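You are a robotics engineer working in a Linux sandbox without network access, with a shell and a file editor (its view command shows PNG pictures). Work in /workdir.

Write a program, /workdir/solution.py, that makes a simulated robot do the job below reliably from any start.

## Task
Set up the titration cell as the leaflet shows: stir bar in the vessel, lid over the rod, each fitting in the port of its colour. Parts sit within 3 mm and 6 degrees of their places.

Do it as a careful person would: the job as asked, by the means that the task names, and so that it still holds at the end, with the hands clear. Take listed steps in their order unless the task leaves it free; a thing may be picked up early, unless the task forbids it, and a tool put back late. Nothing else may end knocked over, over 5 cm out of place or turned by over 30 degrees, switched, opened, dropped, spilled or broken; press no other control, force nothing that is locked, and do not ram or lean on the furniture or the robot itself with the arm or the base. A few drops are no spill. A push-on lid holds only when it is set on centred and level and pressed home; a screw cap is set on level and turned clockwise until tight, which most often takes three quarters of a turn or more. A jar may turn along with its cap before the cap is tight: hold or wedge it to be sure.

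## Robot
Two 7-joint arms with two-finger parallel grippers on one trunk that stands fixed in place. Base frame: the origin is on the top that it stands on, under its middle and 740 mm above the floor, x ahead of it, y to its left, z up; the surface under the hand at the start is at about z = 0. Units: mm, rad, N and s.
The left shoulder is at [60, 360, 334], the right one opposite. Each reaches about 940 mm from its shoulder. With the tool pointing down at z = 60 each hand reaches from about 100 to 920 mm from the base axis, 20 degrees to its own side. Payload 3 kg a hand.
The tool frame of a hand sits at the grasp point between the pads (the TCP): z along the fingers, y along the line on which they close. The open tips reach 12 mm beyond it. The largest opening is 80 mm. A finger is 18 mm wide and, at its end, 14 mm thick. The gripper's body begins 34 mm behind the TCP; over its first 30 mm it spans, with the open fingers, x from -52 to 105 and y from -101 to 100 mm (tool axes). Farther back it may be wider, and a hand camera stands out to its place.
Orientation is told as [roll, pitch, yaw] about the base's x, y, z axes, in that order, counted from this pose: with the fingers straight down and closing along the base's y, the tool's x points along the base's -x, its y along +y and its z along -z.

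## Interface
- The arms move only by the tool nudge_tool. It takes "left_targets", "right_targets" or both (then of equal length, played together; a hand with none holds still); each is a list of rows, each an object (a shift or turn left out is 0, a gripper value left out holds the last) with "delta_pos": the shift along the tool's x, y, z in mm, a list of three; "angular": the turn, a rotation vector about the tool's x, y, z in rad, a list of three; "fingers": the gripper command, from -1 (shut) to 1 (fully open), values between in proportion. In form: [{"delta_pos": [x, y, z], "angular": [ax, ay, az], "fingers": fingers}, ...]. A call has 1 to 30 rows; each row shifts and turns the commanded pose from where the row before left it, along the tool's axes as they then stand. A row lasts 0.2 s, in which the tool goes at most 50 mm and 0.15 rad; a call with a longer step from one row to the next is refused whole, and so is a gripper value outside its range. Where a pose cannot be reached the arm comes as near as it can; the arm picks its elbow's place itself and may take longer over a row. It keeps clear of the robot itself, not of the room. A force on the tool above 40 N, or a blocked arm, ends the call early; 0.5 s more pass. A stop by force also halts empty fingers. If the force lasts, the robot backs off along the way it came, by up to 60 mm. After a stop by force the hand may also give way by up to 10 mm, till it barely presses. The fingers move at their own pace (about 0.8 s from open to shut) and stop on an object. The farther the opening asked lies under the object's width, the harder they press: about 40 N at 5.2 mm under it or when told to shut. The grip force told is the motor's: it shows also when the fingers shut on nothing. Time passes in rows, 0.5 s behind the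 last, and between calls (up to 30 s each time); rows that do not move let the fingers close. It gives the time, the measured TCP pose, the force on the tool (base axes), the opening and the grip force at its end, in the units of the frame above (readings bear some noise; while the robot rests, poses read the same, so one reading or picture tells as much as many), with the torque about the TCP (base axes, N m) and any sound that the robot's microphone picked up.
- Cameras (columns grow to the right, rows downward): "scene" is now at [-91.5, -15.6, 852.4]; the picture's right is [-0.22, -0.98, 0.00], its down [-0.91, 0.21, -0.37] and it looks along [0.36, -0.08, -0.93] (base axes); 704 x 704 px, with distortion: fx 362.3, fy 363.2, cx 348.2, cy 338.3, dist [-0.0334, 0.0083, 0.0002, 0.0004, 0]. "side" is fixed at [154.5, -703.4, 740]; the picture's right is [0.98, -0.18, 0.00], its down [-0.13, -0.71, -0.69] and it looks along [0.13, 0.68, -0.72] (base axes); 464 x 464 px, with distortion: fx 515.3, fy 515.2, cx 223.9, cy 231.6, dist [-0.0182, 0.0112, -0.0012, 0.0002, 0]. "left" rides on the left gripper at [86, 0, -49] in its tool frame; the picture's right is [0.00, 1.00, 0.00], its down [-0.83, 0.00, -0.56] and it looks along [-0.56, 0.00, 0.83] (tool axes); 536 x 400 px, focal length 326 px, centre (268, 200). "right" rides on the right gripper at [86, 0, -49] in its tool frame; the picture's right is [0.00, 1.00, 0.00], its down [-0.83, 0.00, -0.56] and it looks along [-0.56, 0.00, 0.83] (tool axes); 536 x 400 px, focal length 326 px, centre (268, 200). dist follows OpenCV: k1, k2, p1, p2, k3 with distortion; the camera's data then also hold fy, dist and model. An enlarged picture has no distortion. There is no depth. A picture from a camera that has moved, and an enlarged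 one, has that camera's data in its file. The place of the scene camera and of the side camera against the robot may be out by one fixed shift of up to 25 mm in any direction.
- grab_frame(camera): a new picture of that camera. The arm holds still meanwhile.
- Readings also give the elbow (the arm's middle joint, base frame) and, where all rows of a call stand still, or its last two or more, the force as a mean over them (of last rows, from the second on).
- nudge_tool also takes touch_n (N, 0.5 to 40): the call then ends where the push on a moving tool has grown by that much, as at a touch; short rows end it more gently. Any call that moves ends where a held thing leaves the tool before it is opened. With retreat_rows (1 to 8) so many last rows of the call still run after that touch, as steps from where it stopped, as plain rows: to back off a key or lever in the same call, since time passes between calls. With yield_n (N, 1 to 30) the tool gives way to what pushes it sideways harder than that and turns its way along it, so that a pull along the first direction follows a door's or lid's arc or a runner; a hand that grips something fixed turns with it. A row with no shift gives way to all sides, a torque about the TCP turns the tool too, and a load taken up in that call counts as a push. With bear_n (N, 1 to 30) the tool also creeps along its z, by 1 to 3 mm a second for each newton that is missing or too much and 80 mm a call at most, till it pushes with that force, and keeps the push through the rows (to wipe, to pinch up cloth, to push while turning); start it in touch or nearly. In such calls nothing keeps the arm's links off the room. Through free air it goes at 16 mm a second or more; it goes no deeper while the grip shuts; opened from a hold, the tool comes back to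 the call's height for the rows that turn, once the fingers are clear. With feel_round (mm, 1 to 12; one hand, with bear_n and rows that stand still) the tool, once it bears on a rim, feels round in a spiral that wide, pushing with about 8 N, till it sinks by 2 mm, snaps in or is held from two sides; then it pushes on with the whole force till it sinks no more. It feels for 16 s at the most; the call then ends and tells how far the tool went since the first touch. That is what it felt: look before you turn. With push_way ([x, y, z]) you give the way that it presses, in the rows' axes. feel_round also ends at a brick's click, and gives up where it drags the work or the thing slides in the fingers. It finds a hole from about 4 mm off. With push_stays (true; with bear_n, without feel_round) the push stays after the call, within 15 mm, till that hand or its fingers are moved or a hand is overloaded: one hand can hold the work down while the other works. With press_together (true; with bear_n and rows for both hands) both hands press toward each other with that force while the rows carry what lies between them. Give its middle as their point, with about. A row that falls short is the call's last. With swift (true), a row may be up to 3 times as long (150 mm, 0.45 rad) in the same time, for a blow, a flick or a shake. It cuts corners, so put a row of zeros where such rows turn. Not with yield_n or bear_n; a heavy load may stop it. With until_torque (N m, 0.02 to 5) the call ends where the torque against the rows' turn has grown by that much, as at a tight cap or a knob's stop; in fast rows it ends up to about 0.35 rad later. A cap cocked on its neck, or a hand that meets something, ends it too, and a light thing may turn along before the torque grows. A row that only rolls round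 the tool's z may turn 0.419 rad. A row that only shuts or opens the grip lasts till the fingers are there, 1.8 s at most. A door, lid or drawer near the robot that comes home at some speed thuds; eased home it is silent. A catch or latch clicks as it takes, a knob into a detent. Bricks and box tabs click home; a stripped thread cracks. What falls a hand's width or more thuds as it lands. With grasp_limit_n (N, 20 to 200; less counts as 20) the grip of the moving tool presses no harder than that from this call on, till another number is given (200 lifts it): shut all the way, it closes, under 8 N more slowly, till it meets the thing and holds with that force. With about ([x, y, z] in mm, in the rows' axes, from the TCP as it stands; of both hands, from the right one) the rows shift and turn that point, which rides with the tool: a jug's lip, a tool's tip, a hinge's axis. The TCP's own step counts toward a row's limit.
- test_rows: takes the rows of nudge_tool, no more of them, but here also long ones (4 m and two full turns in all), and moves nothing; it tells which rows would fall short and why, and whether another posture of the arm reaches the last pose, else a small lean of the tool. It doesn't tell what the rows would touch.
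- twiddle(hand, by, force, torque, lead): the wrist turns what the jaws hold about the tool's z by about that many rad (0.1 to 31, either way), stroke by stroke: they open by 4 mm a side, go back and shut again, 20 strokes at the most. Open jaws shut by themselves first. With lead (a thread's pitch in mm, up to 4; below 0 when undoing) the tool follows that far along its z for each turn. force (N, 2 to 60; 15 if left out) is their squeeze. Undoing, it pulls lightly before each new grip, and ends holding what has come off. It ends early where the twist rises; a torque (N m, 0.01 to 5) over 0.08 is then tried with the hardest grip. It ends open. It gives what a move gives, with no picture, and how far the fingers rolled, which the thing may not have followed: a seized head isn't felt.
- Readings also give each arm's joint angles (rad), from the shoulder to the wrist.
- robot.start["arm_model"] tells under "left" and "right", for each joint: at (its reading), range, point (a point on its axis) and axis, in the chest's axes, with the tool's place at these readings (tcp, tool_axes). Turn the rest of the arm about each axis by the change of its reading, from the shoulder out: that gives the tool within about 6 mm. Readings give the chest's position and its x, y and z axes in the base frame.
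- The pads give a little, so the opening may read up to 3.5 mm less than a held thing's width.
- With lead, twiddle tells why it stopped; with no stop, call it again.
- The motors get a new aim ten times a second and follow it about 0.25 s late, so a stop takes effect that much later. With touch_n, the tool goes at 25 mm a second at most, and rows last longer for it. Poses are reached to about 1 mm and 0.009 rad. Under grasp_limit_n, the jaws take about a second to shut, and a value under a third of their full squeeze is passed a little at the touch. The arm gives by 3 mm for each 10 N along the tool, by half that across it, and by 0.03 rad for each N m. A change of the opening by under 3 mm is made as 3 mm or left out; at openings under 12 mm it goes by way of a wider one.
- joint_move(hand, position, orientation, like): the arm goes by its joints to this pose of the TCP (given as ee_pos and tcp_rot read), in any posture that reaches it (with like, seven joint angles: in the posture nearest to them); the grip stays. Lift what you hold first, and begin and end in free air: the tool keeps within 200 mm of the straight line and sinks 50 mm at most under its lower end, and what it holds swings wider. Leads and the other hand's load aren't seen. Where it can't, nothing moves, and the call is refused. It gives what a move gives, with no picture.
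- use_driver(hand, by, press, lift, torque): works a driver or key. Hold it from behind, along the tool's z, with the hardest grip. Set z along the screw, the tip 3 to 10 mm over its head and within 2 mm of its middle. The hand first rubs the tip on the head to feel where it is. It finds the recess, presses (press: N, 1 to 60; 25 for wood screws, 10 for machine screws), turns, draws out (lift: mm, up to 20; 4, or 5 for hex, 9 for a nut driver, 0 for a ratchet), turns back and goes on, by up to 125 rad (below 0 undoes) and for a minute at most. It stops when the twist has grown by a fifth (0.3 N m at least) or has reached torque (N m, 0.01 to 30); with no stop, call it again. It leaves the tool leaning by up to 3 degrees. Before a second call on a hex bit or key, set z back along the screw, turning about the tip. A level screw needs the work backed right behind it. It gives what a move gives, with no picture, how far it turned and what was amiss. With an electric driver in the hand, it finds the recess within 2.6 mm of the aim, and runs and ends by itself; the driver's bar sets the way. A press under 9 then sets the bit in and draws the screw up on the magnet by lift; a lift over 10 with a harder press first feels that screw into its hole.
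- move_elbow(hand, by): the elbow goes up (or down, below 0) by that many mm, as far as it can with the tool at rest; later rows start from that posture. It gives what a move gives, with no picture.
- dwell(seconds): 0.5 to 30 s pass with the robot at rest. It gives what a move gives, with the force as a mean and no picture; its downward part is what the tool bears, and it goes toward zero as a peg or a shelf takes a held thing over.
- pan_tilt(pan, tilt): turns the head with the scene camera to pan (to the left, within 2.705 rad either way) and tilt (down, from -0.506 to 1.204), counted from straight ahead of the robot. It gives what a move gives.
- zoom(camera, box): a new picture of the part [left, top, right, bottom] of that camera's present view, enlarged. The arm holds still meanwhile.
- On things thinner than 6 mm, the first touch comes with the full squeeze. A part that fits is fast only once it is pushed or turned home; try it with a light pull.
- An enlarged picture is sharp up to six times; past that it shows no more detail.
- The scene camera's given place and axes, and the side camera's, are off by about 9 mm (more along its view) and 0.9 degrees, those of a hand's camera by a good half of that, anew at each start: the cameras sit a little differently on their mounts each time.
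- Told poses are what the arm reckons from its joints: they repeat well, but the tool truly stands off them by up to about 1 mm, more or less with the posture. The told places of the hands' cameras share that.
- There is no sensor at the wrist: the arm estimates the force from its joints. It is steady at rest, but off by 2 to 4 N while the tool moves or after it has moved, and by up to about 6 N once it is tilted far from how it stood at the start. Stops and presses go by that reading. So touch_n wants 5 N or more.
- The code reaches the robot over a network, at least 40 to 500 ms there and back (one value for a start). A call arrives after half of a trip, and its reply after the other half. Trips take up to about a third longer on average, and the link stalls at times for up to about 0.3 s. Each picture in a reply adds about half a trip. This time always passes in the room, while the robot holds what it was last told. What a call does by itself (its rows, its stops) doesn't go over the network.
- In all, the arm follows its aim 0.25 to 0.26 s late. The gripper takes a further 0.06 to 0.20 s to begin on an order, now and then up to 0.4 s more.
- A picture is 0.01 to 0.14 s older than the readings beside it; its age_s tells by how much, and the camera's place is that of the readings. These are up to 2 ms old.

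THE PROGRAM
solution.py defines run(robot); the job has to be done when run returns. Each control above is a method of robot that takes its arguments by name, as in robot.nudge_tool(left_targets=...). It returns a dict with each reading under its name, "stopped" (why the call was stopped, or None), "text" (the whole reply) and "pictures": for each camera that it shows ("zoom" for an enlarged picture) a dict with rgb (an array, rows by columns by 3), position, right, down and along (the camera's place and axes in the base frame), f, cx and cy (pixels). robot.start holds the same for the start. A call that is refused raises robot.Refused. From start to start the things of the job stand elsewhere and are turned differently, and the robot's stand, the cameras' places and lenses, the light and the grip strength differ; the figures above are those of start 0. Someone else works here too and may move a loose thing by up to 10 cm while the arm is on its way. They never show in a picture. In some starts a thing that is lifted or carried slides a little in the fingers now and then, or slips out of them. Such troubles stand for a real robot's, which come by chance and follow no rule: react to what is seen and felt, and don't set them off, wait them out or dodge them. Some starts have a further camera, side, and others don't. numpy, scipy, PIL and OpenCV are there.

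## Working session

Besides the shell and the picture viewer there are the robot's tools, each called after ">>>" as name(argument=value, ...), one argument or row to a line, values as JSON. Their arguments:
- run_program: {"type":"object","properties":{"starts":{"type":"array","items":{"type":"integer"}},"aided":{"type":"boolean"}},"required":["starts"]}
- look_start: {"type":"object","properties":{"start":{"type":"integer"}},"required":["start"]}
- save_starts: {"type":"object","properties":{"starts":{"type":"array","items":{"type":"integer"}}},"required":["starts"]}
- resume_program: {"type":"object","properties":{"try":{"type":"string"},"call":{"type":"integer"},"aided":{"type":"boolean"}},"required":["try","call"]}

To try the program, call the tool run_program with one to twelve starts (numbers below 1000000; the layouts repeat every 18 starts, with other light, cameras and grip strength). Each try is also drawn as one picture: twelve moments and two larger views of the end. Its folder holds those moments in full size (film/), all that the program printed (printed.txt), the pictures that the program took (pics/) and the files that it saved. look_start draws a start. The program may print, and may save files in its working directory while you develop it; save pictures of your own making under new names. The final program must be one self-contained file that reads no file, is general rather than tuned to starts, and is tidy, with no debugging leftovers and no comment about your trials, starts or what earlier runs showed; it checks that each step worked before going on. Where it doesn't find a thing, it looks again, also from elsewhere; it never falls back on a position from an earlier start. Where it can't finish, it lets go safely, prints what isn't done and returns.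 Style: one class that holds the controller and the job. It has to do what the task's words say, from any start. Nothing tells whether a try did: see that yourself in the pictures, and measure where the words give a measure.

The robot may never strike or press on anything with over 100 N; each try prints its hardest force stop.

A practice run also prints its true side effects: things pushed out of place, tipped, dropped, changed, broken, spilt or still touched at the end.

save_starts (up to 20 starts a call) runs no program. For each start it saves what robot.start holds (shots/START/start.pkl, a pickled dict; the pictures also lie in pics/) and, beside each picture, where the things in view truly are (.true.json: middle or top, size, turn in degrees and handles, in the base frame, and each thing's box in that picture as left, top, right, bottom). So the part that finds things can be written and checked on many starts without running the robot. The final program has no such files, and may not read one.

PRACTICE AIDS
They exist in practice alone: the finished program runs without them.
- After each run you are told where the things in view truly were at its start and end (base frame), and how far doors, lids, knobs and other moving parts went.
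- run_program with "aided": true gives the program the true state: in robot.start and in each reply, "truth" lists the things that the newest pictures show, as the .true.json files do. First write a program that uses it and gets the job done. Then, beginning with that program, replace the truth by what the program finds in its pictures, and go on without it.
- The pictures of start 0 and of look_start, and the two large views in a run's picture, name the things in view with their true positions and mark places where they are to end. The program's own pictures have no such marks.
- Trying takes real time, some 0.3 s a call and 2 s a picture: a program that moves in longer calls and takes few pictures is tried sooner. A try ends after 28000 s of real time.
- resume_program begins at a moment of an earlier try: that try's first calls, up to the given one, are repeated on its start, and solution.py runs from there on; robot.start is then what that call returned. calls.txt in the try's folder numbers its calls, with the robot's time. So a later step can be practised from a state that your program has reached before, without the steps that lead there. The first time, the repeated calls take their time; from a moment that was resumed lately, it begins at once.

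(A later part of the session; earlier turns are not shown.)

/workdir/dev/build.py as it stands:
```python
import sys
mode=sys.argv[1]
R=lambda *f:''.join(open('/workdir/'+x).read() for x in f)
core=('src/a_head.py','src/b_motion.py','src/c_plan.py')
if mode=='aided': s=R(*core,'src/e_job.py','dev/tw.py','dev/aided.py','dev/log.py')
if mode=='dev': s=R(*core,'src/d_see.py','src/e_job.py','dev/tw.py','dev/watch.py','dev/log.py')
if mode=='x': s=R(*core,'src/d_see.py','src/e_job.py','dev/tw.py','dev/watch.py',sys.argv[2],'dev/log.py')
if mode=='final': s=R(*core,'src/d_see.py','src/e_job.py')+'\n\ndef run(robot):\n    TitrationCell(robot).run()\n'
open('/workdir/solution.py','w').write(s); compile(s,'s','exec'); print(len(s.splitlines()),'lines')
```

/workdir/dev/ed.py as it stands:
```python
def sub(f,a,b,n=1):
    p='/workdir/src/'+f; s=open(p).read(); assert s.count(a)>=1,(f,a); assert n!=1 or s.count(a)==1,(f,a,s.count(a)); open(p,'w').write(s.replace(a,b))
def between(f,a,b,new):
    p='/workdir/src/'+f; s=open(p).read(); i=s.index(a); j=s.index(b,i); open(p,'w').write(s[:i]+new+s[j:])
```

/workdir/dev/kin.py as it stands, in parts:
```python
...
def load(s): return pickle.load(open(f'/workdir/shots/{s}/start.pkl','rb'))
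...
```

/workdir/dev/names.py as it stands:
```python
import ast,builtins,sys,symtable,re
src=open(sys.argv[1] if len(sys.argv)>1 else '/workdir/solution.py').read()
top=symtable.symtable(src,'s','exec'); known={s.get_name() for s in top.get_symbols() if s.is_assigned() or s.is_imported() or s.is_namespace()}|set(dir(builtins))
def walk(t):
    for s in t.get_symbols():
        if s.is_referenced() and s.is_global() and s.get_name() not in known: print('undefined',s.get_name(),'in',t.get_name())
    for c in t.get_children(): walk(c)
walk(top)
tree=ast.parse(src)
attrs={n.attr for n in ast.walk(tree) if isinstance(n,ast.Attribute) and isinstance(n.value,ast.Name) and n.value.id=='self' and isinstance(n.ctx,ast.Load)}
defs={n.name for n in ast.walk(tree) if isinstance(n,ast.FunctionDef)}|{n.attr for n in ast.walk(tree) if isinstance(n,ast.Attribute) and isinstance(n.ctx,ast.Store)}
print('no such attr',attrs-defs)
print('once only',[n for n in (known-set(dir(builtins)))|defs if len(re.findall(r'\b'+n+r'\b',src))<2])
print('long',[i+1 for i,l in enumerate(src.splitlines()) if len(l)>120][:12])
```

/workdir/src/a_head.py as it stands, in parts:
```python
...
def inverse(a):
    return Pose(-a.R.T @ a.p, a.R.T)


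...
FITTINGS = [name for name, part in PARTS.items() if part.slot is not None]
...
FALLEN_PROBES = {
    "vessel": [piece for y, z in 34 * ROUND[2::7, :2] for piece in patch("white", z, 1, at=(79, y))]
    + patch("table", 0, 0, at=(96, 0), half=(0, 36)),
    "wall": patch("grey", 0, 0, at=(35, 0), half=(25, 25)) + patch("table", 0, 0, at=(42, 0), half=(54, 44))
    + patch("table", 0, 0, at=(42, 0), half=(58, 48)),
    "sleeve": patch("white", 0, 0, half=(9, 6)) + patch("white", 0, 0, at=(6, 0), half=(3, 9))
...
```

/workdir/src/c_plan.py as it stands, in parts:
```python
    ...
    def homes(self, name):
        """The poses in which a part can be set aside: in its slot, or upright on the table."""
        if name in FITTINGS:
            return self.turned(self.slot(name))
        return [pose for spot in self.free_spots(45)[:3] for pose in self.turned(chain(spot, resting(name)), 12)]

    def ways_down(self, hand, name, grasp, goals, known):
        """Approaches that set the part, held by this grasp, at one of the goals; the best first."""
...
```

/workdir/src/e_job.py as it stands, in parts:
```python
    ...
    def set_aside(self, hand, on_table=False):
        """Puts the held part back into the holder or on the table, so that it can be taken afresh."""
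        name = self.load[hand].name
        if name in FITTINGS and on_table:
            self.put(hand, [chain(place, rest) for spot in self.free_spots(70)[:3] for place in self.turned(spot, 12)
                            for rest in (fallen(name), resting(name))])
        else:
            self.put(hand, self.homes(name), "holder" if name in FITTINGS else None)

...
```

```bash
cd /workdir/dev; cat > af2.py <<'E'
from ed import *
sub('e_job.py','''        name = self.load[hand].name
        if name in FITTINGS and on_table:
''','''        name, grasp = self.load[hand].name, inverse(self.load[hand].pose)
        if name in FALLEN_PROBES and (on_table or not self.ways_down(hand, name, grasp, self.homes(name), {})):
''')
E
python3 af2.py; cd ..; python3 dev/build.py x dev/fall4.py; cat src/d_see.py
```

```text
1755 lines

    # ---------------------------------------------------------------- seeing

    def look(self, hand, box=None):
        """A picture by the hand's camera, whose place is reckoned from the tool's so that eye and hand agree."""
        reply = self.robot.zoom(camera=hand, box=box) if box else self.robot.grab_frame(camera=hand)
        picture = reply["pictures"]["zoom" if box else hand]
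        axes = np.array([picture["right"], picture["down"], picture["along"]]).T
        tool = self.measured(hand)
        lens = Pose(tool.p - self.offset[hand] + tool.R @ LENS, Rotation.from_matrix(axes).as_matrix())
        return View(hand, np.float32(picture["rgb"]) + 10, lens, picture["f"],
                    np.array([picture["cx"], picture["cy"]]) - 0.5, tool, self.reading[hand + "_opening"])

    def eye(self, view):
        return nudged(Pose(view.lens.p + self.offset[view.hand], view.lens.R), self.mount[view.hand])

    def pixels(self, view, points):
        eye = self.eye(view)
        local = (points - eye.p) @ eye.R
        return local[..., :2] / np.maximum(local[..., 2:], 5) * view.f + view.centre

    def shows(self, view, point):
        column, row = self.pixels(view, point) - view.centre
        return abs(column) < 230 and -170 < row < 90

    def members(self, name, pose):
        """The things by whose looks this one is found in that pose, with their poses in its frame."""
        if name == "vessel" and lies(pose):
            return {name: upright(0, 0), "wall": upright(0, 0)}
        if name == "holder":
            return {name: upright(0, 0), **{other: upright(PARTS[other].slot, 0, 98) for other in FITTINGS
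                                            if self.in_holder(other)}}
        if name == "stand" and "lid" in self.done:
            return {other: PARTS[other].seat for other in self.done[2:]}
        if name == "stand" and "vessel" in self.done:
            return {name: upright(0, 0), "vessel": PARTS["vessel"].seat}
        return {name: upright(0, 0)}

    def in_holder(self, name):
        return (name in FITTINGS and name not in self.done and name not in self.loose
                and not any(load and load.name == name for load in self.load.values()))

    def surroundings(self, view, skip):
        """Models and poses of what may hide a thing or lie behind it."""
        fingers = [piece for side in (-1, 1) for piece in
                   drum("unknown", -14, 13, 0, (0, side * (view.opening / 2 + 8)), (10, 8))
                   + drum("unknown", -50, -14, 5, (0, side * (view.opening / 2 + 20)), (10, 16))]
        things = [(fingers, view.tool)]
        poses = {name: self.whereabouts(name) for name in MODELS}
        load = self.load[view.hand]
        if load:
            poses[load.name] = chain(view.tool, load.pose)
        if poses["vessel"] and next(iter(skip)) != "vessel":
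            things.append((GLASS, poses["vessel"]))
        return things + [(MODELS[name], pose) for name, pose in poses.items() if pose and name not in skip]

    def render(self, view, things):
        """Paints the slices from the bottom up, those of a lying thing from its far end, at twice the picture's
        size. Returns the picture of their numbers and for each number: the thing, the colour and the rings."""
        image, eye = np.zeros(2 * np.array(view.rgb.shape[:2]), np.uint16), self.eye(view)
        pieces = [(-1, 0, np.zeros((2, len(ROUND), 3)), 0, -np.inf)]
        for owner, (model, pose) in enumerate(things):
            rings = pose.p + np.array([piece.rings for piece in model]) @ pose.R.T
            layers = rings[..., 2].mean(2).max(1).round(2)
            if lies(pose):
                layers = layers.max() + 5 - 0.01 * np.abs((rings.mean((1, 2)) - eye.p) @ pose.R[:, 2])
            pieces += [(owner, piece.colour, ring, piece.bore, layer)
                       for piece, ring, layer in zip(model, rings, layers)]
        owners, colours, rings, bores, layers = map(np.array, zip(*pieces))
        order = np.argsort(layers, kind="stable")
        order = order[(order == 0) | ((rings[order] - eye.p) @ eye.R[:, 2] > 5).all((1, 2))]
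        for number, flat in enumerate(np.float32(32 * self.pixels(view, rings[order[1:]]) + 8), 1):
            shapes = [cv2.convexHull(flat.reshape(-1, 2))]
            if bores[order[number]]:
                hole = flat + np.float32(1 - bores[order[number]]) * (flat.mean(1, keepdims=True) - flat)
                area, through = cv2.intersectConvexConvex(*map(cv2.convexHull, hole))
                shapes += [through] if area > 0 else []
            cv2.fillPoly(image, [np.int32(np.round(shape)) for shape in shapes], number, shift=4)
        return image, owners[order], colours[order], rings[order]

    def outline(self, view, subject, others):
        """Points on the subject's visible colour borders: pixel, outward normal, depth, colour inside and outside."""
        image, owners, colours, rings = self.render(view, subject + others)
        shown = np.uint8(np.where((owners < len(subject)) & (colours != UNKNOWN), colours, 0))
        painted, found = shown[image], [np.zeros((0, 6))]
        for colour in np.unique(shown[shown > 0]):
            for contour in cv2.findContours(np.uint8(painted == colour), cv2.RETR_LIST, cv2.CHAIN_APPROX_NONE)[0]:
                line = contour[:, 0].astype(float)
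                at, way = (gaussian_filter1d(line, 2, 0, order, mode="wrap")[::5] for order in (0, 1))
                found.append(np.c_[at, way[:, ::-1] * [-1, 1] / (np.hypot(*way.T)[:, None] + 1e-9), line[::5]])
        found = np.concatenate(found)
        found = found[((found[:, :2] > 8) & (found[:, :2] < np.array(image.shape[::-1]) - 9)).all(1)]
        inner, outer = (image[tuple(np.int32(np.round(points.T[::-1])))]
                        for points in (found[:, 4:], found[:, :2] + 2.5 * found[:, 2:4]))
        keep = (inner > outer) & (colours[inner] != colours[outer]) & (colours[outer] != UNKNOWN)
        at, normal, inner, outer = found[keep, :2] / 2 - 0.25, found[keep, 2:4], inner[keep], outer[keep]
        eye = self.eye(view)
        depths = (rings - eye.p) @ eye.R[:, 2]
        slope = np.c_[(at - view.centre) / view.f, np.ones(len(at))] @ eye.R[2]
        depth = np.clip((rings[..., 2].mean((1, 2))[inner] - eye.p[2]) / np.minimum(slope, -1e-3),
                        depths.min((1, 2))[inner], depths.max((1, 2))[inner])
        return at, normal, np.maximum(depth, 5), colours[inner], colours[outer]

    @staticmethod
    def edges(view, at, normal, contrast, reach):
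        """How far along each normal the picture has an edge of that contrast; not a number where it has none."""
        steps = np.arange(-reach - 3, reach + 3.1, 0.5)
        grid = np.float32(at[:, None] + steps[:, None] * normal[:, None])
        profile = cv2.remap(view.rgb, grid, None, cv2.INTER_LINEAR, borderMode=cv2.BORDER_REPLICATE)
        contrast = contrast / (contrast ** 2).sum(1, keepdims=True)
        tones = profile / profile.mean(1, keepdims=True) @ TONE
        slope = gaussian_filter1d((tones * contrast[:, None]).sum(-1), 2, 1, 1)
        peaks = np.where((slope >= np.roll(slope, 1, 1)) & (slope > np.roll(slope, -1, 1)), slope, 0)
        best = np.argmax((peaks * np.exp(-0.5 * (steps / reach) ** 2))[:, 5:-5], 1) + 5
        before, top, after = (slope[np.arange(len(best)), best + k] for k in (-1, 0, 1))
        offset = steps[best] + 0.25 * (before - after) / np.minimum(before - 2 * top + after, -1e-6)
        return np.where(peaks[np.arange(len(best)), best] > 0.035, offset, np.nan)

    def fit(self, views, members, pose, slack, reaches=(8, 5, 3, 3), pivot=None, mount_slack=(0,) * 6):
        """Moves the model until its outline lies on the edges in the views. The slacks tell how far the pose may
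        stray, along and about the pivot's axes, and how far the camera may on its mount. Tells the share of the
        outline that is then seen, all colours counting alike."""
        hand, pivot = views[0].hand, pivot or upright(*pose.p)
        held, mount = chain(inverse(pivot), pose), self.mount[hand]
        spread, change = np.r_[slack, mount_slack], np.zeros(12)
        others = [self.surroundings(view, members) for view in views]
        for reach in reaches:
            frame = nudged(pivot, change[:6])
            subject = [(MODELS[name], chain(chain(frame, held), place)) for name, place in members.items()]
            rows = [np.zeros((0, 15))]
            for view, things in zip(views, others):
                at, normal, depth, inner, outer = self.outline(view, subject, things)
                if len(at):
                    eye, ray = self.eye(view), (at - view.centre) / view.f
                    points = eye.p + np.c_[ray * depth[:, None], depth] @ eye.R.T
                    pull = np.c_[normal, -(normal * ray).sum(1)] @ eye.R.T * (view.f / depth[:, None])
                    rows.append(np.c_[pull @ pivot.R, np.cross(points - frame.p, pull) @ pivot.R,
                                      -pull @ eye.R, -np.cross(points - eye.p, pull) @ eye.R,
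                                      self.edges(view, at, normal, TONES[outer] - TONES[inner], reach), inner,
                                      np.maximum(1.2, 0.7 * view.f / depth)])
            rows = np.concatenate(rows)
            seen = np.isfinite(rows[:, 12])
            J, offsets, step = rows[seen, :12], rows[seen, 12], np.zeros(12)
            for scale in reach * np.array([2, 1, 0.5, 0.3, 0.25, 0.25]):
                weights = min(0.5, 25 * len(views) / max(len(J), 1)) / (1 + ((offsets - J @ step) / scale) ** 2)
                A = (J * spread).T * weights
                step = spread * np.linalg.solve(A @ (J * spread) + np.eye(12), A @ (offsets + J @ change)) - change
            change = change + step
            self.mount[hand] = mount + change[6:]
        hits = np.abs(rows[:, 12] - rows[:, :12] @ step) < rows[:, 14]
        counts = np.bincount(rows[:, 13].astype(int), minlength=UNKNOWN)
        shares = np.bincount(rows[:, 13].astype(int), hits, UNKNOWN) / np.maximum(counts, 1)
        weights = np.minimum(counts, 30)
        return Match(shares @ weights / max(weights.sum(), 18), chain(nudged(pivot, change[:6]), held))

    @staticmethod
    def likeness(view):
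        """For each colour, a picture of how well the pixels match it."""
        tones = np.log(cv2.GaussianBlur(view.rgb, (0, 0), 0.7)) @ np.float32(TONE)
        coarse = cv2.blur(tones, (9, 9))[::4, ::4].reshape(-1, 3)
        tones -= np.median(coarse[np.abs(coarse[:, 0] - np.percentile(coarse[:, 0], 92)) < 0.1], 0)
        plain = np.linalg.norm(TONES[:, None, :2] - TONES[:3, :2], axis=2).min(1)
        return [np.clip(1 - np.linalg.norm((tones - tone) * [1, 1, 0.5], axis=2) / max(width, 0.3), 0, 1)
                for tone, width in zip(TONES[:UNKNOWN], plain)]

    def from_above(self, view, image, z, corner, cell, size, outside=0.0):
        """The image as it falls on a grid of `size` cells on the level z: rows run along x, columns along y."""
        eye = self.eye(view)
        camera = np.array([[view.f, 0, view.centre[0]], [0, view.f, view.centre[1]], [0, 0, 1]])
        grid = np.array([[0, cell, 0], [cell, 0, 0], [*corner, z] - eye.p]).T
        return cv2.warpPerspective(np.float32(image), camera @ eye.R.T @ grid, size[::-1],
                                   flags=cv2.INTER_LINEAR | cv2.WARP_INVERSE_MAP, borderValue=outside)

    def candidates(self, name, view, rest):
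        """The most likely places of a thing that lies like `rest`, anywhere on the table in the view."""
        grids = {} if lies(rest) else {"leaflet": (6, 180), "vessel": (2, 1), "stir bar": (2, 24)}
        (cell, yaws), members = grids.get(name, (3, 72)), self.members(name, rest)
        leaflets = [([piece._replace(colour=UNKNOWN) for piece in MODELS["leaflet"]], pose)
                    for pose in self.leaflets if name != "leaflet"]
        image, _, colours, _ = self.render(view, self.surroundings(view, members) + leaflets)
        pale = name == "sleeve" or name == "vessel" and lies(rest)
        hidden = ((colours == UNKNOWN) | pale & (colours > 0))[image[::2, ::2]]
        likeness = [np.where(hidden, 0.2, image) for image in self.likeness(view)]
        loops = []
        for member, place in members.items():
            for piece in (FALLEN_PROBES if lies(rest) else PROBES)[member]:
                ring = piece.rings[0][np.r_[:len(ROUND), 0]]
                run = np.r_[0, np.cumsum(np.linalg.norm(np.diff(ring, axis=0), axis=1))]
                ring = np.array([np.interp(np.linspace(0, run[-1], 17)[1:], run, axis) for axis in ring.T]).T
                loops.append((piece.colour, rest.p + place.p + ring @ place.R.T))
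        border = int(max(np.hypot(*ring.T[:2]).max() for _, ring in loops) / cell) + 2
        corner = np.array([-20, -820.0])
        size = tuple(np.int32((self.walls + 150 * (name == "leaflet") - corner) / cell))
        maps = [self.from_above(view, likeness[colour], ring[:, 2].mean(), corner - border * cell, cell,
                                (size[0] + 2 * border, size[1] + 2 * border), 0.2) for colour, ring in loops]
        best, best_yaw = np.zeros(size, np.float32), np.zeros(size)
        for yaw in np.arange(yaws) * 2 * np.pi / yaws:
            score = np.ones(size, np.float32)
            for grid, (_, ring) in zip(maps, loops):
                cells = np.int32(np.round(ring @ rz(yaw)[:2].T / cell)) + border
                score *= 0.03 + sum(grid[i:i + size[0], j:j + size[1]] for i, j in cells) / len(cells)
            best_yaw[score > best] = yaw
            best = np.maximum(best, score)
        found = []
        for _ in range(4):
            i, j = np.unravel_index(np.argmax(best), size)
            place = upright(*(corner + cell * np.array([i, j])), rest.p[2], best_yaw[i, j])
            found.append(Match(best[i, j] ** (1 / len(loops)), Pose(place.p, place.R @ rest.R)))
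            cv2.circle(best, (int(j), int(i)), border // 2, 0, -1)
        return found

    def matches(self, name, views):
        """The places on the table where these views show the thing, the surest first."""
        rest, found = resting(name), []
        members = self.members(name, rest)
        for view in views:
            for likelihood, guess in self.candidates(name, view, rest):
                support, pose = self.fit([view], members, guess, (10, 10, 3, 0.01, 0.01, 0.2), (10, 6, 3, 3))
                if support > PROOF[name]:
                    found.append(Match(support + 0.3 * likelihood, upright(*pose.p[:2], rest.p[2], yaw_of(pose))))
        return [match.pose for match in sorted(found, key=lambda match: -match.support)]

    def note(self, name, pose, height=None):
        """Records a thing's place. Of the turns that look alike, it keeps the one nearest to the last."""
        last = self.at.get(name, pose)
        count = 360 if name == "vessel" or name in FITTINGS else 1 + (name == "stir bar")
        alike = self.turned(upright(*pose.p[:2], height or resting(name).p[2], yaw_of(pose)), count)
        self.at[name] = levelled(pose) if lies(pose) else min(alike, key=lambda pose: np.linalg.norm(pose.R - last.R))

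    def stands_in_slot(self, name, view):
        """Whether the view shows a fitting in the holder. One that has been handled may lean there."""
        sway, slot = 0.06 if name in self.handled else 0.005, self.slot(name)
        support, pose = self.fit([view], {name: upright(0, 0)}, slot, (1, 1, 0.3, sway, sway, 0), (12, 8, 5, 3, 3))
        self.lean.pop(name, None)
        if support > 0.6 and pose.R[2, 2] < np.cos(0.035):
            self.lean[name] = Pose(0 * UP, slot.R.T @ pose.R)
        return support > 0.42

    def sight(self, name, view):
        """Finds a thing in the view, at its last place or elsewhere. Tells whether it did."""
        if name in FITTINGS and name not in self.loose:
            return self.sight("holder", view) and self.stands_in_slot(name, view)
        if name in self.at:
            last, members = self.at[name], self.members(name, self.at[name])
            slacks = ([(1, 1, 0.3, 0.002, 0.002, 0.015)] * (name == "stand") + [(3, 3, 0.5, 0.002, 0.002, 0.05)]
                      + [(6, 6, 0.5, 0.002, 0.002, 0.4)] * int(lies(last)))
            fits = [self.fit([view], members, last, slack, (12, 8, 5, 3, 3)) for slack in slacks]
            match = max(fits, key=lambda match: match.support - 0.03 * apart(match.pose, last))
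            if match.support > 0.48:
                self.note(name, match.pose, last.p[2])
                return True
        for pose in self.matches(name, [view])[:1] if name in PROOF else []:
            self.note(name, self.fit([view], self.members(name, pose), pose, (3, 3, 0.5, 0.002, 0.002, 0.05)).pose)
            return True
        return False

    def glimpse_fallen(self, name, view):
        """Where the view seems to show a part lying on its side, or a short fitting standing on the table; or None."""
        rests = [fallen(name)._replace(p=fallen(name).p * UP)]
        if name in FITTINGS and PARTS[name].depth < 20:
            rests.append(resting(name))
        fits = [self.fit([view], self.members(name, rest), guess, (10, 10, 1, 0.01, 0.01, 0.2), (10, 6, 3, 3))
                for rest in rests for likelihood, guess in self.candidates(name, view, rest) if likelihood > 0.45]
        support, pose = max(fits, key=lambda match: match.support, default=(0, None))
        return pose if support > 0.55 else None

    def drift(self, name, view):
        """How far the lid has taken a fitting's port from where it belongs above the stand's foot."""
        support, foot = self.fit([view], {"stand": upright(0, 0)}, self.at["stand"], (2, 2, 0.3, 0.002, 0.002, 0.03))
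        return (self.seat(name).p - chain(foot, PARTS[name].seat).p)[:2] * (support > 0.7)

    def table_map(self, view, corner, cell, size, outside=0.0):
        return self.from_above(view, self.likeness(view)[0], 0, corner, cell, size, outside) > 0.35

    def map_room(self, views):
        """Finds the walls where the table ends, and the leaflets that stand on it."""
        table = np.any([self.table_map(view, (0, -1200), 4, (300, 600)) for view in views], 0)
        points = 4.0 * np.argwhere(cv2.morphologyEx(np.uint8(table), cv2.MORPH_OPEN, np.ones((7, 7)))) - [0, 1200]
        if len(points):
            self.walls = points.max(0) - [10, 0]
        leaflets = []
        for pose in self.matches("leaflet", views):
            beneath = (np.abs((points - pose.p[:2]) @ pose.R[:2, :2]) < [80, 170]).all(1)
            if beneath.sum() < 300 and all(apart(pose, other) > 200 for other in leaflets):
                leaflets.append(pose)
        self.leaflets = leaflets or self.leaflets

    def is_bare(self, spot):
        """Whether a view from above showed nothing but table around the spot."""
        return any(self.table_map(view, spot.p[:2] - 56, 4, (29, 29)).mean() > 0.97 for view in self.overviews)

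    def check_load(self, hand, view):
        """Looks whether a held fitting has slid down between the fingers, and whether it or the lid has swung.
        A fitting that is seen end on does not show its swing."""
        name, held, firm = self.load[hand]
        if name in ("vessel", "stir bar"):
            return

        def best_fit(depths, tilts, sway):
            found = []
            for sunk, tilt in itertools.product(depths, tilts):
                pivot = chain(view.tool, Pose(0 * UP, ry(tilt)))
                support, pose = self.fit([view], {name: upright(0, 0)}, chain(pivot, chain(held, upright(0, 0, -sunk))),
                                         (0.6, 0.6, 2.5, 0.004, sway, 0.02), (10, 6, 3, 3), pivot)
                found.append(Match(support - 0.003 * sunk - 0.1 * abs(tilt), chain(inverse(view.tool), pose)))
            return max(found, key=lambda match: match.support)

        level = best_fit((0, 4, 8, 12) if name in FITTINGS else (0,), (0,), 0.004)
        sunk = -chain(inverse(held), level.pose).p[2]
        if level.support > 0.5 and sunk > 4:
            pose = chain(held, upright(0, 0, -sunk))
            self.load[hand] = Load(name, pose, firm and inverse(pose).p[2] < PARTS[name].top - 6)
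        off_its_grip = abs(view.opening - PARTS[name].width) > 3.5
        least = max(level.support + (0.05 if off_its_grip else 0.22), 0.6)
        if least < 0.95:
            swung = best_fit((0, 7), (0, 0.12, -0.12, 0.26, -0.26, 0.45, -0.45), 0.06)
            end_on = name in FITTINGS and abs(swung.pose.R[:, 2] @ LENS) > 0.93 * np.linalg.norm(LENS)
            if swung.support > least and not end_on:
                steady = np.linalg.norm(turn_of(swung.pose.R @ held.R.T)) < 0.07
                self.load[hand] = Load(name, swung.pose, steady and self.load[hand].firm)
        if off_its_grip:
            self.load[hand] = self.load[hand]._replace(firm=False)

    def bar_on_floor(self, view):
        """The stir bar's pose in the frame of its seat, from a view down into the vessel, or None."""
        seat, cell = self.seat("stir bar"), 0.4
        grid = np.moveaxis(np.mgrid[-80:81, -80:81], 0, -1) * cell
        tones = np.log(cv2.GaussianBlur(view.rgb, (0, 0), 1)) @ np.float32(TONE)
        shown, *shades = (self.from_above(view, image, seat.p[2], seat.p[:2] + grid[0, 0], cell, grid.shape[:2])
                          for image in (np.ones(tones.shape[:2]), -tones[..., 0], 0.5 * tones[..., 2]))
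        floor = np.float32((shown > 0.999) & (np.linalg.norm(grid, axis=2) < 30))
        share = cv2.GaussianBlur(floor, (0, 0), 8) + 1e-6
        image = sum(floor * np.clip((shade - cv2.GaussianBlur(shade * floor, (0, 0), 8) / share) / 0.02, -1, 1)
                    for shade in shades)
        found = []
        for yaw in np.arange(120) * np.pi / 120:
            along, across = np.moveaxis(grid[32:-32, 32:-32] @ rz(yaw)[:2, :2], 2, 0)
            outside = np.hypot(np.maximum(np.abs(along) - 10.7, 0), across) - 3.8
            score = 1
            for side in (across > 0, across < 0):
                shape = -outside * np.exp(-0.5 * (outside / 1.5) ** 2) * side
                shape /= np.where(shape > 0, shape[shape > 0].sum(), -shape[shape < 0].sum())
                score = score * np.maximum(cv2.filter2D(image, -1, shape, borderType=cv2.BORDER_CONSTANT), 0)
            best = np.unravel_index(np.argmax(score), score.shape)
            found.append(Match(np.sqrt(score[best]), upright(*(seat.p[:2] + grid[best]), seat.p[2], yaw)))
        support, pose = max(found, key=lambda match: match.support)
        return chain(inverse(seat), pose) if support > 0.75 else None
```

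>>> run_program(
  starts=[168,169,170,171],
  aided=true,
)

```text
start 168: the program ran to its end; ended at 919 s after 462 calls; force stops 0; side effects: none; picture: runs/033_start168/film.png
truly, at the start (base frame, mm): cell stand middle [315.0, 126.0, 70.0], turned -126.0 degrees; titration vessel middle [459.0, 354.0, 43.0], turned 89.0 degrees; long stir bar middle [162.0, 136.0, 5.0], turned 172.0 degrees; cell lid middle [265.0, 440.0, 19.0], turned -164.0 degrees; electrode sleeve middle [256.0, -7.0, 98.0], turned -88.0 degrees; glass electrode middle [261.0, -167.0, 79.0], turned -88.0 degrees; dosing tip middle [259.0, -87.0, 81.0], turned -88.0 degrees; temperature probe middle [260.0, -127.0, 83.0], turned -88.0 degrees; drying tube middle [263.0, -207.0, 117.0], turned -88.0 degrees; port stopper middle [257.0, -47.0, 107.0], turned -88.0 degrees; leaflet middle [582.0, -35.0, 133.0], turned -95.0 degrees; keeper disc middle [418.0, -425.0, 12.0], turned -90.0 degrees; leaflet middle [622.0, -590.0, 133.0], turned -90.0 degrees
truly, at the end (base frame, mm): cell stand middle [315.0, 126.0, 70.0], turned -126.0 degrees; titration vessel middle [305.0, 133.0, 67.0], turned -130.0 degrees; long stir bar middle [304.0, 133.0, 33.0], turned 55.0 degrees; cell lid middle [316.0, 123.0, 121.0], turned -125.0 degrees; electrode sleeve middle [324.0, 117.0, 121.0], turned 174.0 degrees; glass electrode middle [261.0, -167.0, 79.0], turned -88.0 degrees; dosing tip middle [259.0, -87.0, 81.0], turned -88.0 degrees; temperature probe middle [296.0, 108.0, 107.0], turned -132.0 degrees; drying tube middle [263.0, -207.0, 117.0], turned -88.0 degrees; port stopper middle [279.0, 132.0, 131.0], turned 30.0 degrees; fitting holder middle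 [259.0, -107.0, 49.0], turned -88.0 degrees; leaflet middle [582.0, -35.0, 133.0], turned -95.0 degrees
vess:5 stir:2 lid:2 slee:1 stop:4 temp:4
The cell is set up.
t 919.0 calls 462 pics 127 cpu 172

start 169: the program ran to its end; ended at 812 s after 388 calls; force stops 0; side effects: none; picture: runs/033_start169/film.png
truly, at the start (base frame, mm): cell stand middle [308.0, 72.0, 70.0], turned -6.0 degrees; titration vessel middle [29.0, 112.0, 43.0], turned -49.0 degrees; long stir bar middle [463.0, 237.0, 5.0], turned -81.0 degrees; cell lid middle [310.0, 272.0, 19.0], turned 44.0 degrees; electrode sleeve middle [302.0, -100.0, 98.0], turned -67.0 degrees; glass electrode middle [364.0, -247.0, 79.0], turned -67.0 degrees; dosing tip middle [333.0, -174.0, 81.0], turned -67.0 degrees; temperature probe middle [348.0, -211.0, 83.0], turned -67.0 degrees; drying tube middle [379.0, -284.0, 117.0], turned -67.0 degrees; port stopper middle [317.0, -137.0, 107.0], turned -67.0 degrees; fitting holder middle [340.0, -192.0, 49.0], turned -67.0 degrees; leaflet middle [565.0, -38.0, 133.0], turned -92.0 degrees; keeper disc middle [368.0, -475.0, 12.0], turned -90.0 degrees; leaflet middle [572.0, -640.0, 133.0], turned -90.0 degrees; slotted carrier middle [223.0, -475.0, 18.0], turned -90.0 degrees
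truly, at the end (base frame, mm): cell stand middle [308.0, 72.0, 70.0], turned -6.0 degrees; titration vessel middle [307.0, 59.0, 67.0], turned 97.0 degrees; long stir bar middle [307.0, 59.0, 33.0], turned 175.0 degrees; cell lid middle [309.0, 74.0, 121.0], turned -5.0 degrees; electrode sleeve middle [310.0, 84.0, 121.0], turned 70.0 degrees; glass electrode middle [364.0, -247.0, 79.0], turned -67.0 degrees; dosing tip middle [333.0, -174.0, 81.0], turned -67.0 degrees; temperature probe middle [332.0, 65.0, 107.0], turned 110.0 degrees; drying tube middle [379.0, -284.0, 117.0], turned -67.0 degrees; port stopper middle [320.0, 38.0, 131.0], turned -57.0 degrees; leaflet middle [565.0, -38.0, 133.0], turned -92.0 degrees; fitting holder middle [340.0, -192.0, 49.0], turned -67.0 degrees
vess:4 stir:3 lid:2 slee:1 stop:4 temp:3
The cell is set up.
t 812.2 calls 388 pics 105 cpu 157

start 170: the program ran to its end; ended at 751 s after 429 calls; force stops 0; side effects: none; picture: runs/033_start170/film.png
truly, at the start (base frame, mm): cell stand middle [380.0, 46.0, 70.0], turned -98.0 degrees; titration vessel middle [150.0, 65.0, 43.0], turned 38.0 degrees; long stir bar middle [194.0, 282.0, 5.0], turned 6.0 degrees; cell lid middle [343.0, 211.0, 19.0], turned 140.0 degrees; electrode sleeve middle [233.0, -62.0, 98.0], turned -120.0 degrees; glass electrode middle [154.0, -202.0, 79.0], turned -120.0 degrees; dosing tip middle [193.0, -132.0, 81.0], turned -120.0 degrees; temperature probe middle [174.0, -167.0, 83.0], turned -120.0 degrees; drying tube middle [134.0, -236.0, 117.0], turned -120.0 degrees; port stopper middle [213.0, -97.0, 107.0], turned -120.0 degrees; leaflet middle [593.0, 116.0, 133.0], turned -84.0 degrees; keeper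 disc middle [418.0, -425.0, 12.0], turned -90.0 degrees; leaflet middle [621.0, -590.0, 133.0], turned -90.0 degrees; fitting holder middle [183.0, -149.0, 49.0], turned -120.0 degrees; slotted carrier middle [273.0, -425.0, 18.0], turned -90.0 degrees
truly, at the end (base frame, mm): cell stand middle [380.0, 46.0, 70.0], turned -98.0 degrees; titration vessel middle [368.0, 47.0, 67.0], turned 32.0 degrees; long stir bar middle [353.0, 45.0, 33.0], turned -68.0 degrees; cell lid middle [383.0, 44.0, 121.0], turned -97.0 degrees; electrode sleeve middle [393.0, 43.0, 121.0], turned -22.0 degrees; glass electrode middle [154.0, -202.0, 79.0], turned -120.0 degrees; dosing tip middle [193.0, -132.0, 81.0], turned -120.0 degrees; temperature probe middle [373.0, 22.0, 107.0], turned -157.0 degrees; drying tube middle [134.0, -236.0, 117.0], turned -120.0 degrees; port stopper middle [346.0, 34.0, 131.0], turned 151.0 degrees; leaflet middle [593.0, 116.0, 133.0], turned -84.0 degrees; fitting holder middle [183.0, -149.0, 49.0], turned -120.0 degrees
vess:3 stir:2 lid:2 slee:1 stop:4 temp:5
The cell is set up.
t 751.1 calls 429 pics 107 cpu 153

start 171: the program ran to its end; ended at 734 s after 381 calls; force stops 0; side effects: none; picture: runs/033_start171/film.png
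truly, at the start (base frame, mm): cell stand middle [395.0, 381.0, 70.0], turned 45.0 degrees; titration vessel middle [421.0, 671.0, 43.0], turned 171.0 degrees; long stir bar middle [242.0, 639.0, 5.0], turned -123.0 degrees; cell lid middle [187.0, 504.0, 19.0], turned 122.0 degrees; electrode sleeve middle [211.0, 237.0, 98.0], turned -118.0 degrees; glass electrode middle [137.0, 96.0, 79.0], turned -118.0 degrees; dosing tip middle [174.0, 167.0, 81.0], turned -118.0 degrees; temperature probe middle [156.0, 131.0, 83.0], turned -118.0 degrees; drying tube middle [119.0, 60.0, 117.0], turned -118.0 degrees; port stopper middle [193.0, 202.0, 107.0], turned -118.0 degrees; leaflet middle [622.0, 350.0, 133.0], turned -90.0 degrees; keeper disc middle [418.0, -125.0, 12.0], turned -90.0 degrees
truly, at the end (base frame, mm): cell stand middle [395.0, 381.0, 70.0], turned 45.0 degrees; titration vessel middle [404.0, 373.0, 67.0], turned 177.0 degrees; long stir bar middle [404.0, 372.0, 33.0], turned -135.0 degrees; cell lid middle [393.0, 384.0, 121.0], turned 46.0 degrees; electrode sleeve middle [386.0, 390.0, 121.0], turned 165.0 degrees; glass electrode middle [137.0, 96.0, 79.0], turned -118.0 degrees; dosing tip middle [174.0, 166.0, 81.0], turned -118.0 degrees; temperature probe middle [415.0, 395.0, 107.0], turned -108.0 degrees; drying tube middle [119.0, 60.0, 117.0], turned -118.0 degrees; port stopper middle [428.0, 369.0, 131.0], turned -95.0 degrees; leaflet middle [622.0, 350.0, 133.0], turned -90.0 degrees; fitting holder middle [165.0, 149.0, 49.0], turned -118.0 degrees
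vess:3 stir:2 lid:2 slee:1 stop:4 temp:4
The cell is set up.
t 734.4 calls 381 pics 99 cpu 188
```

```bash
cd /workdir; rm -rf src_bak6; cp -r src src_bak6; python3 dev/build.py final; python3 dev/names.py; cp solution.py final_v3.py
```

```text
1638 lines
no such attr set()
once only ['__init__']
long []
```

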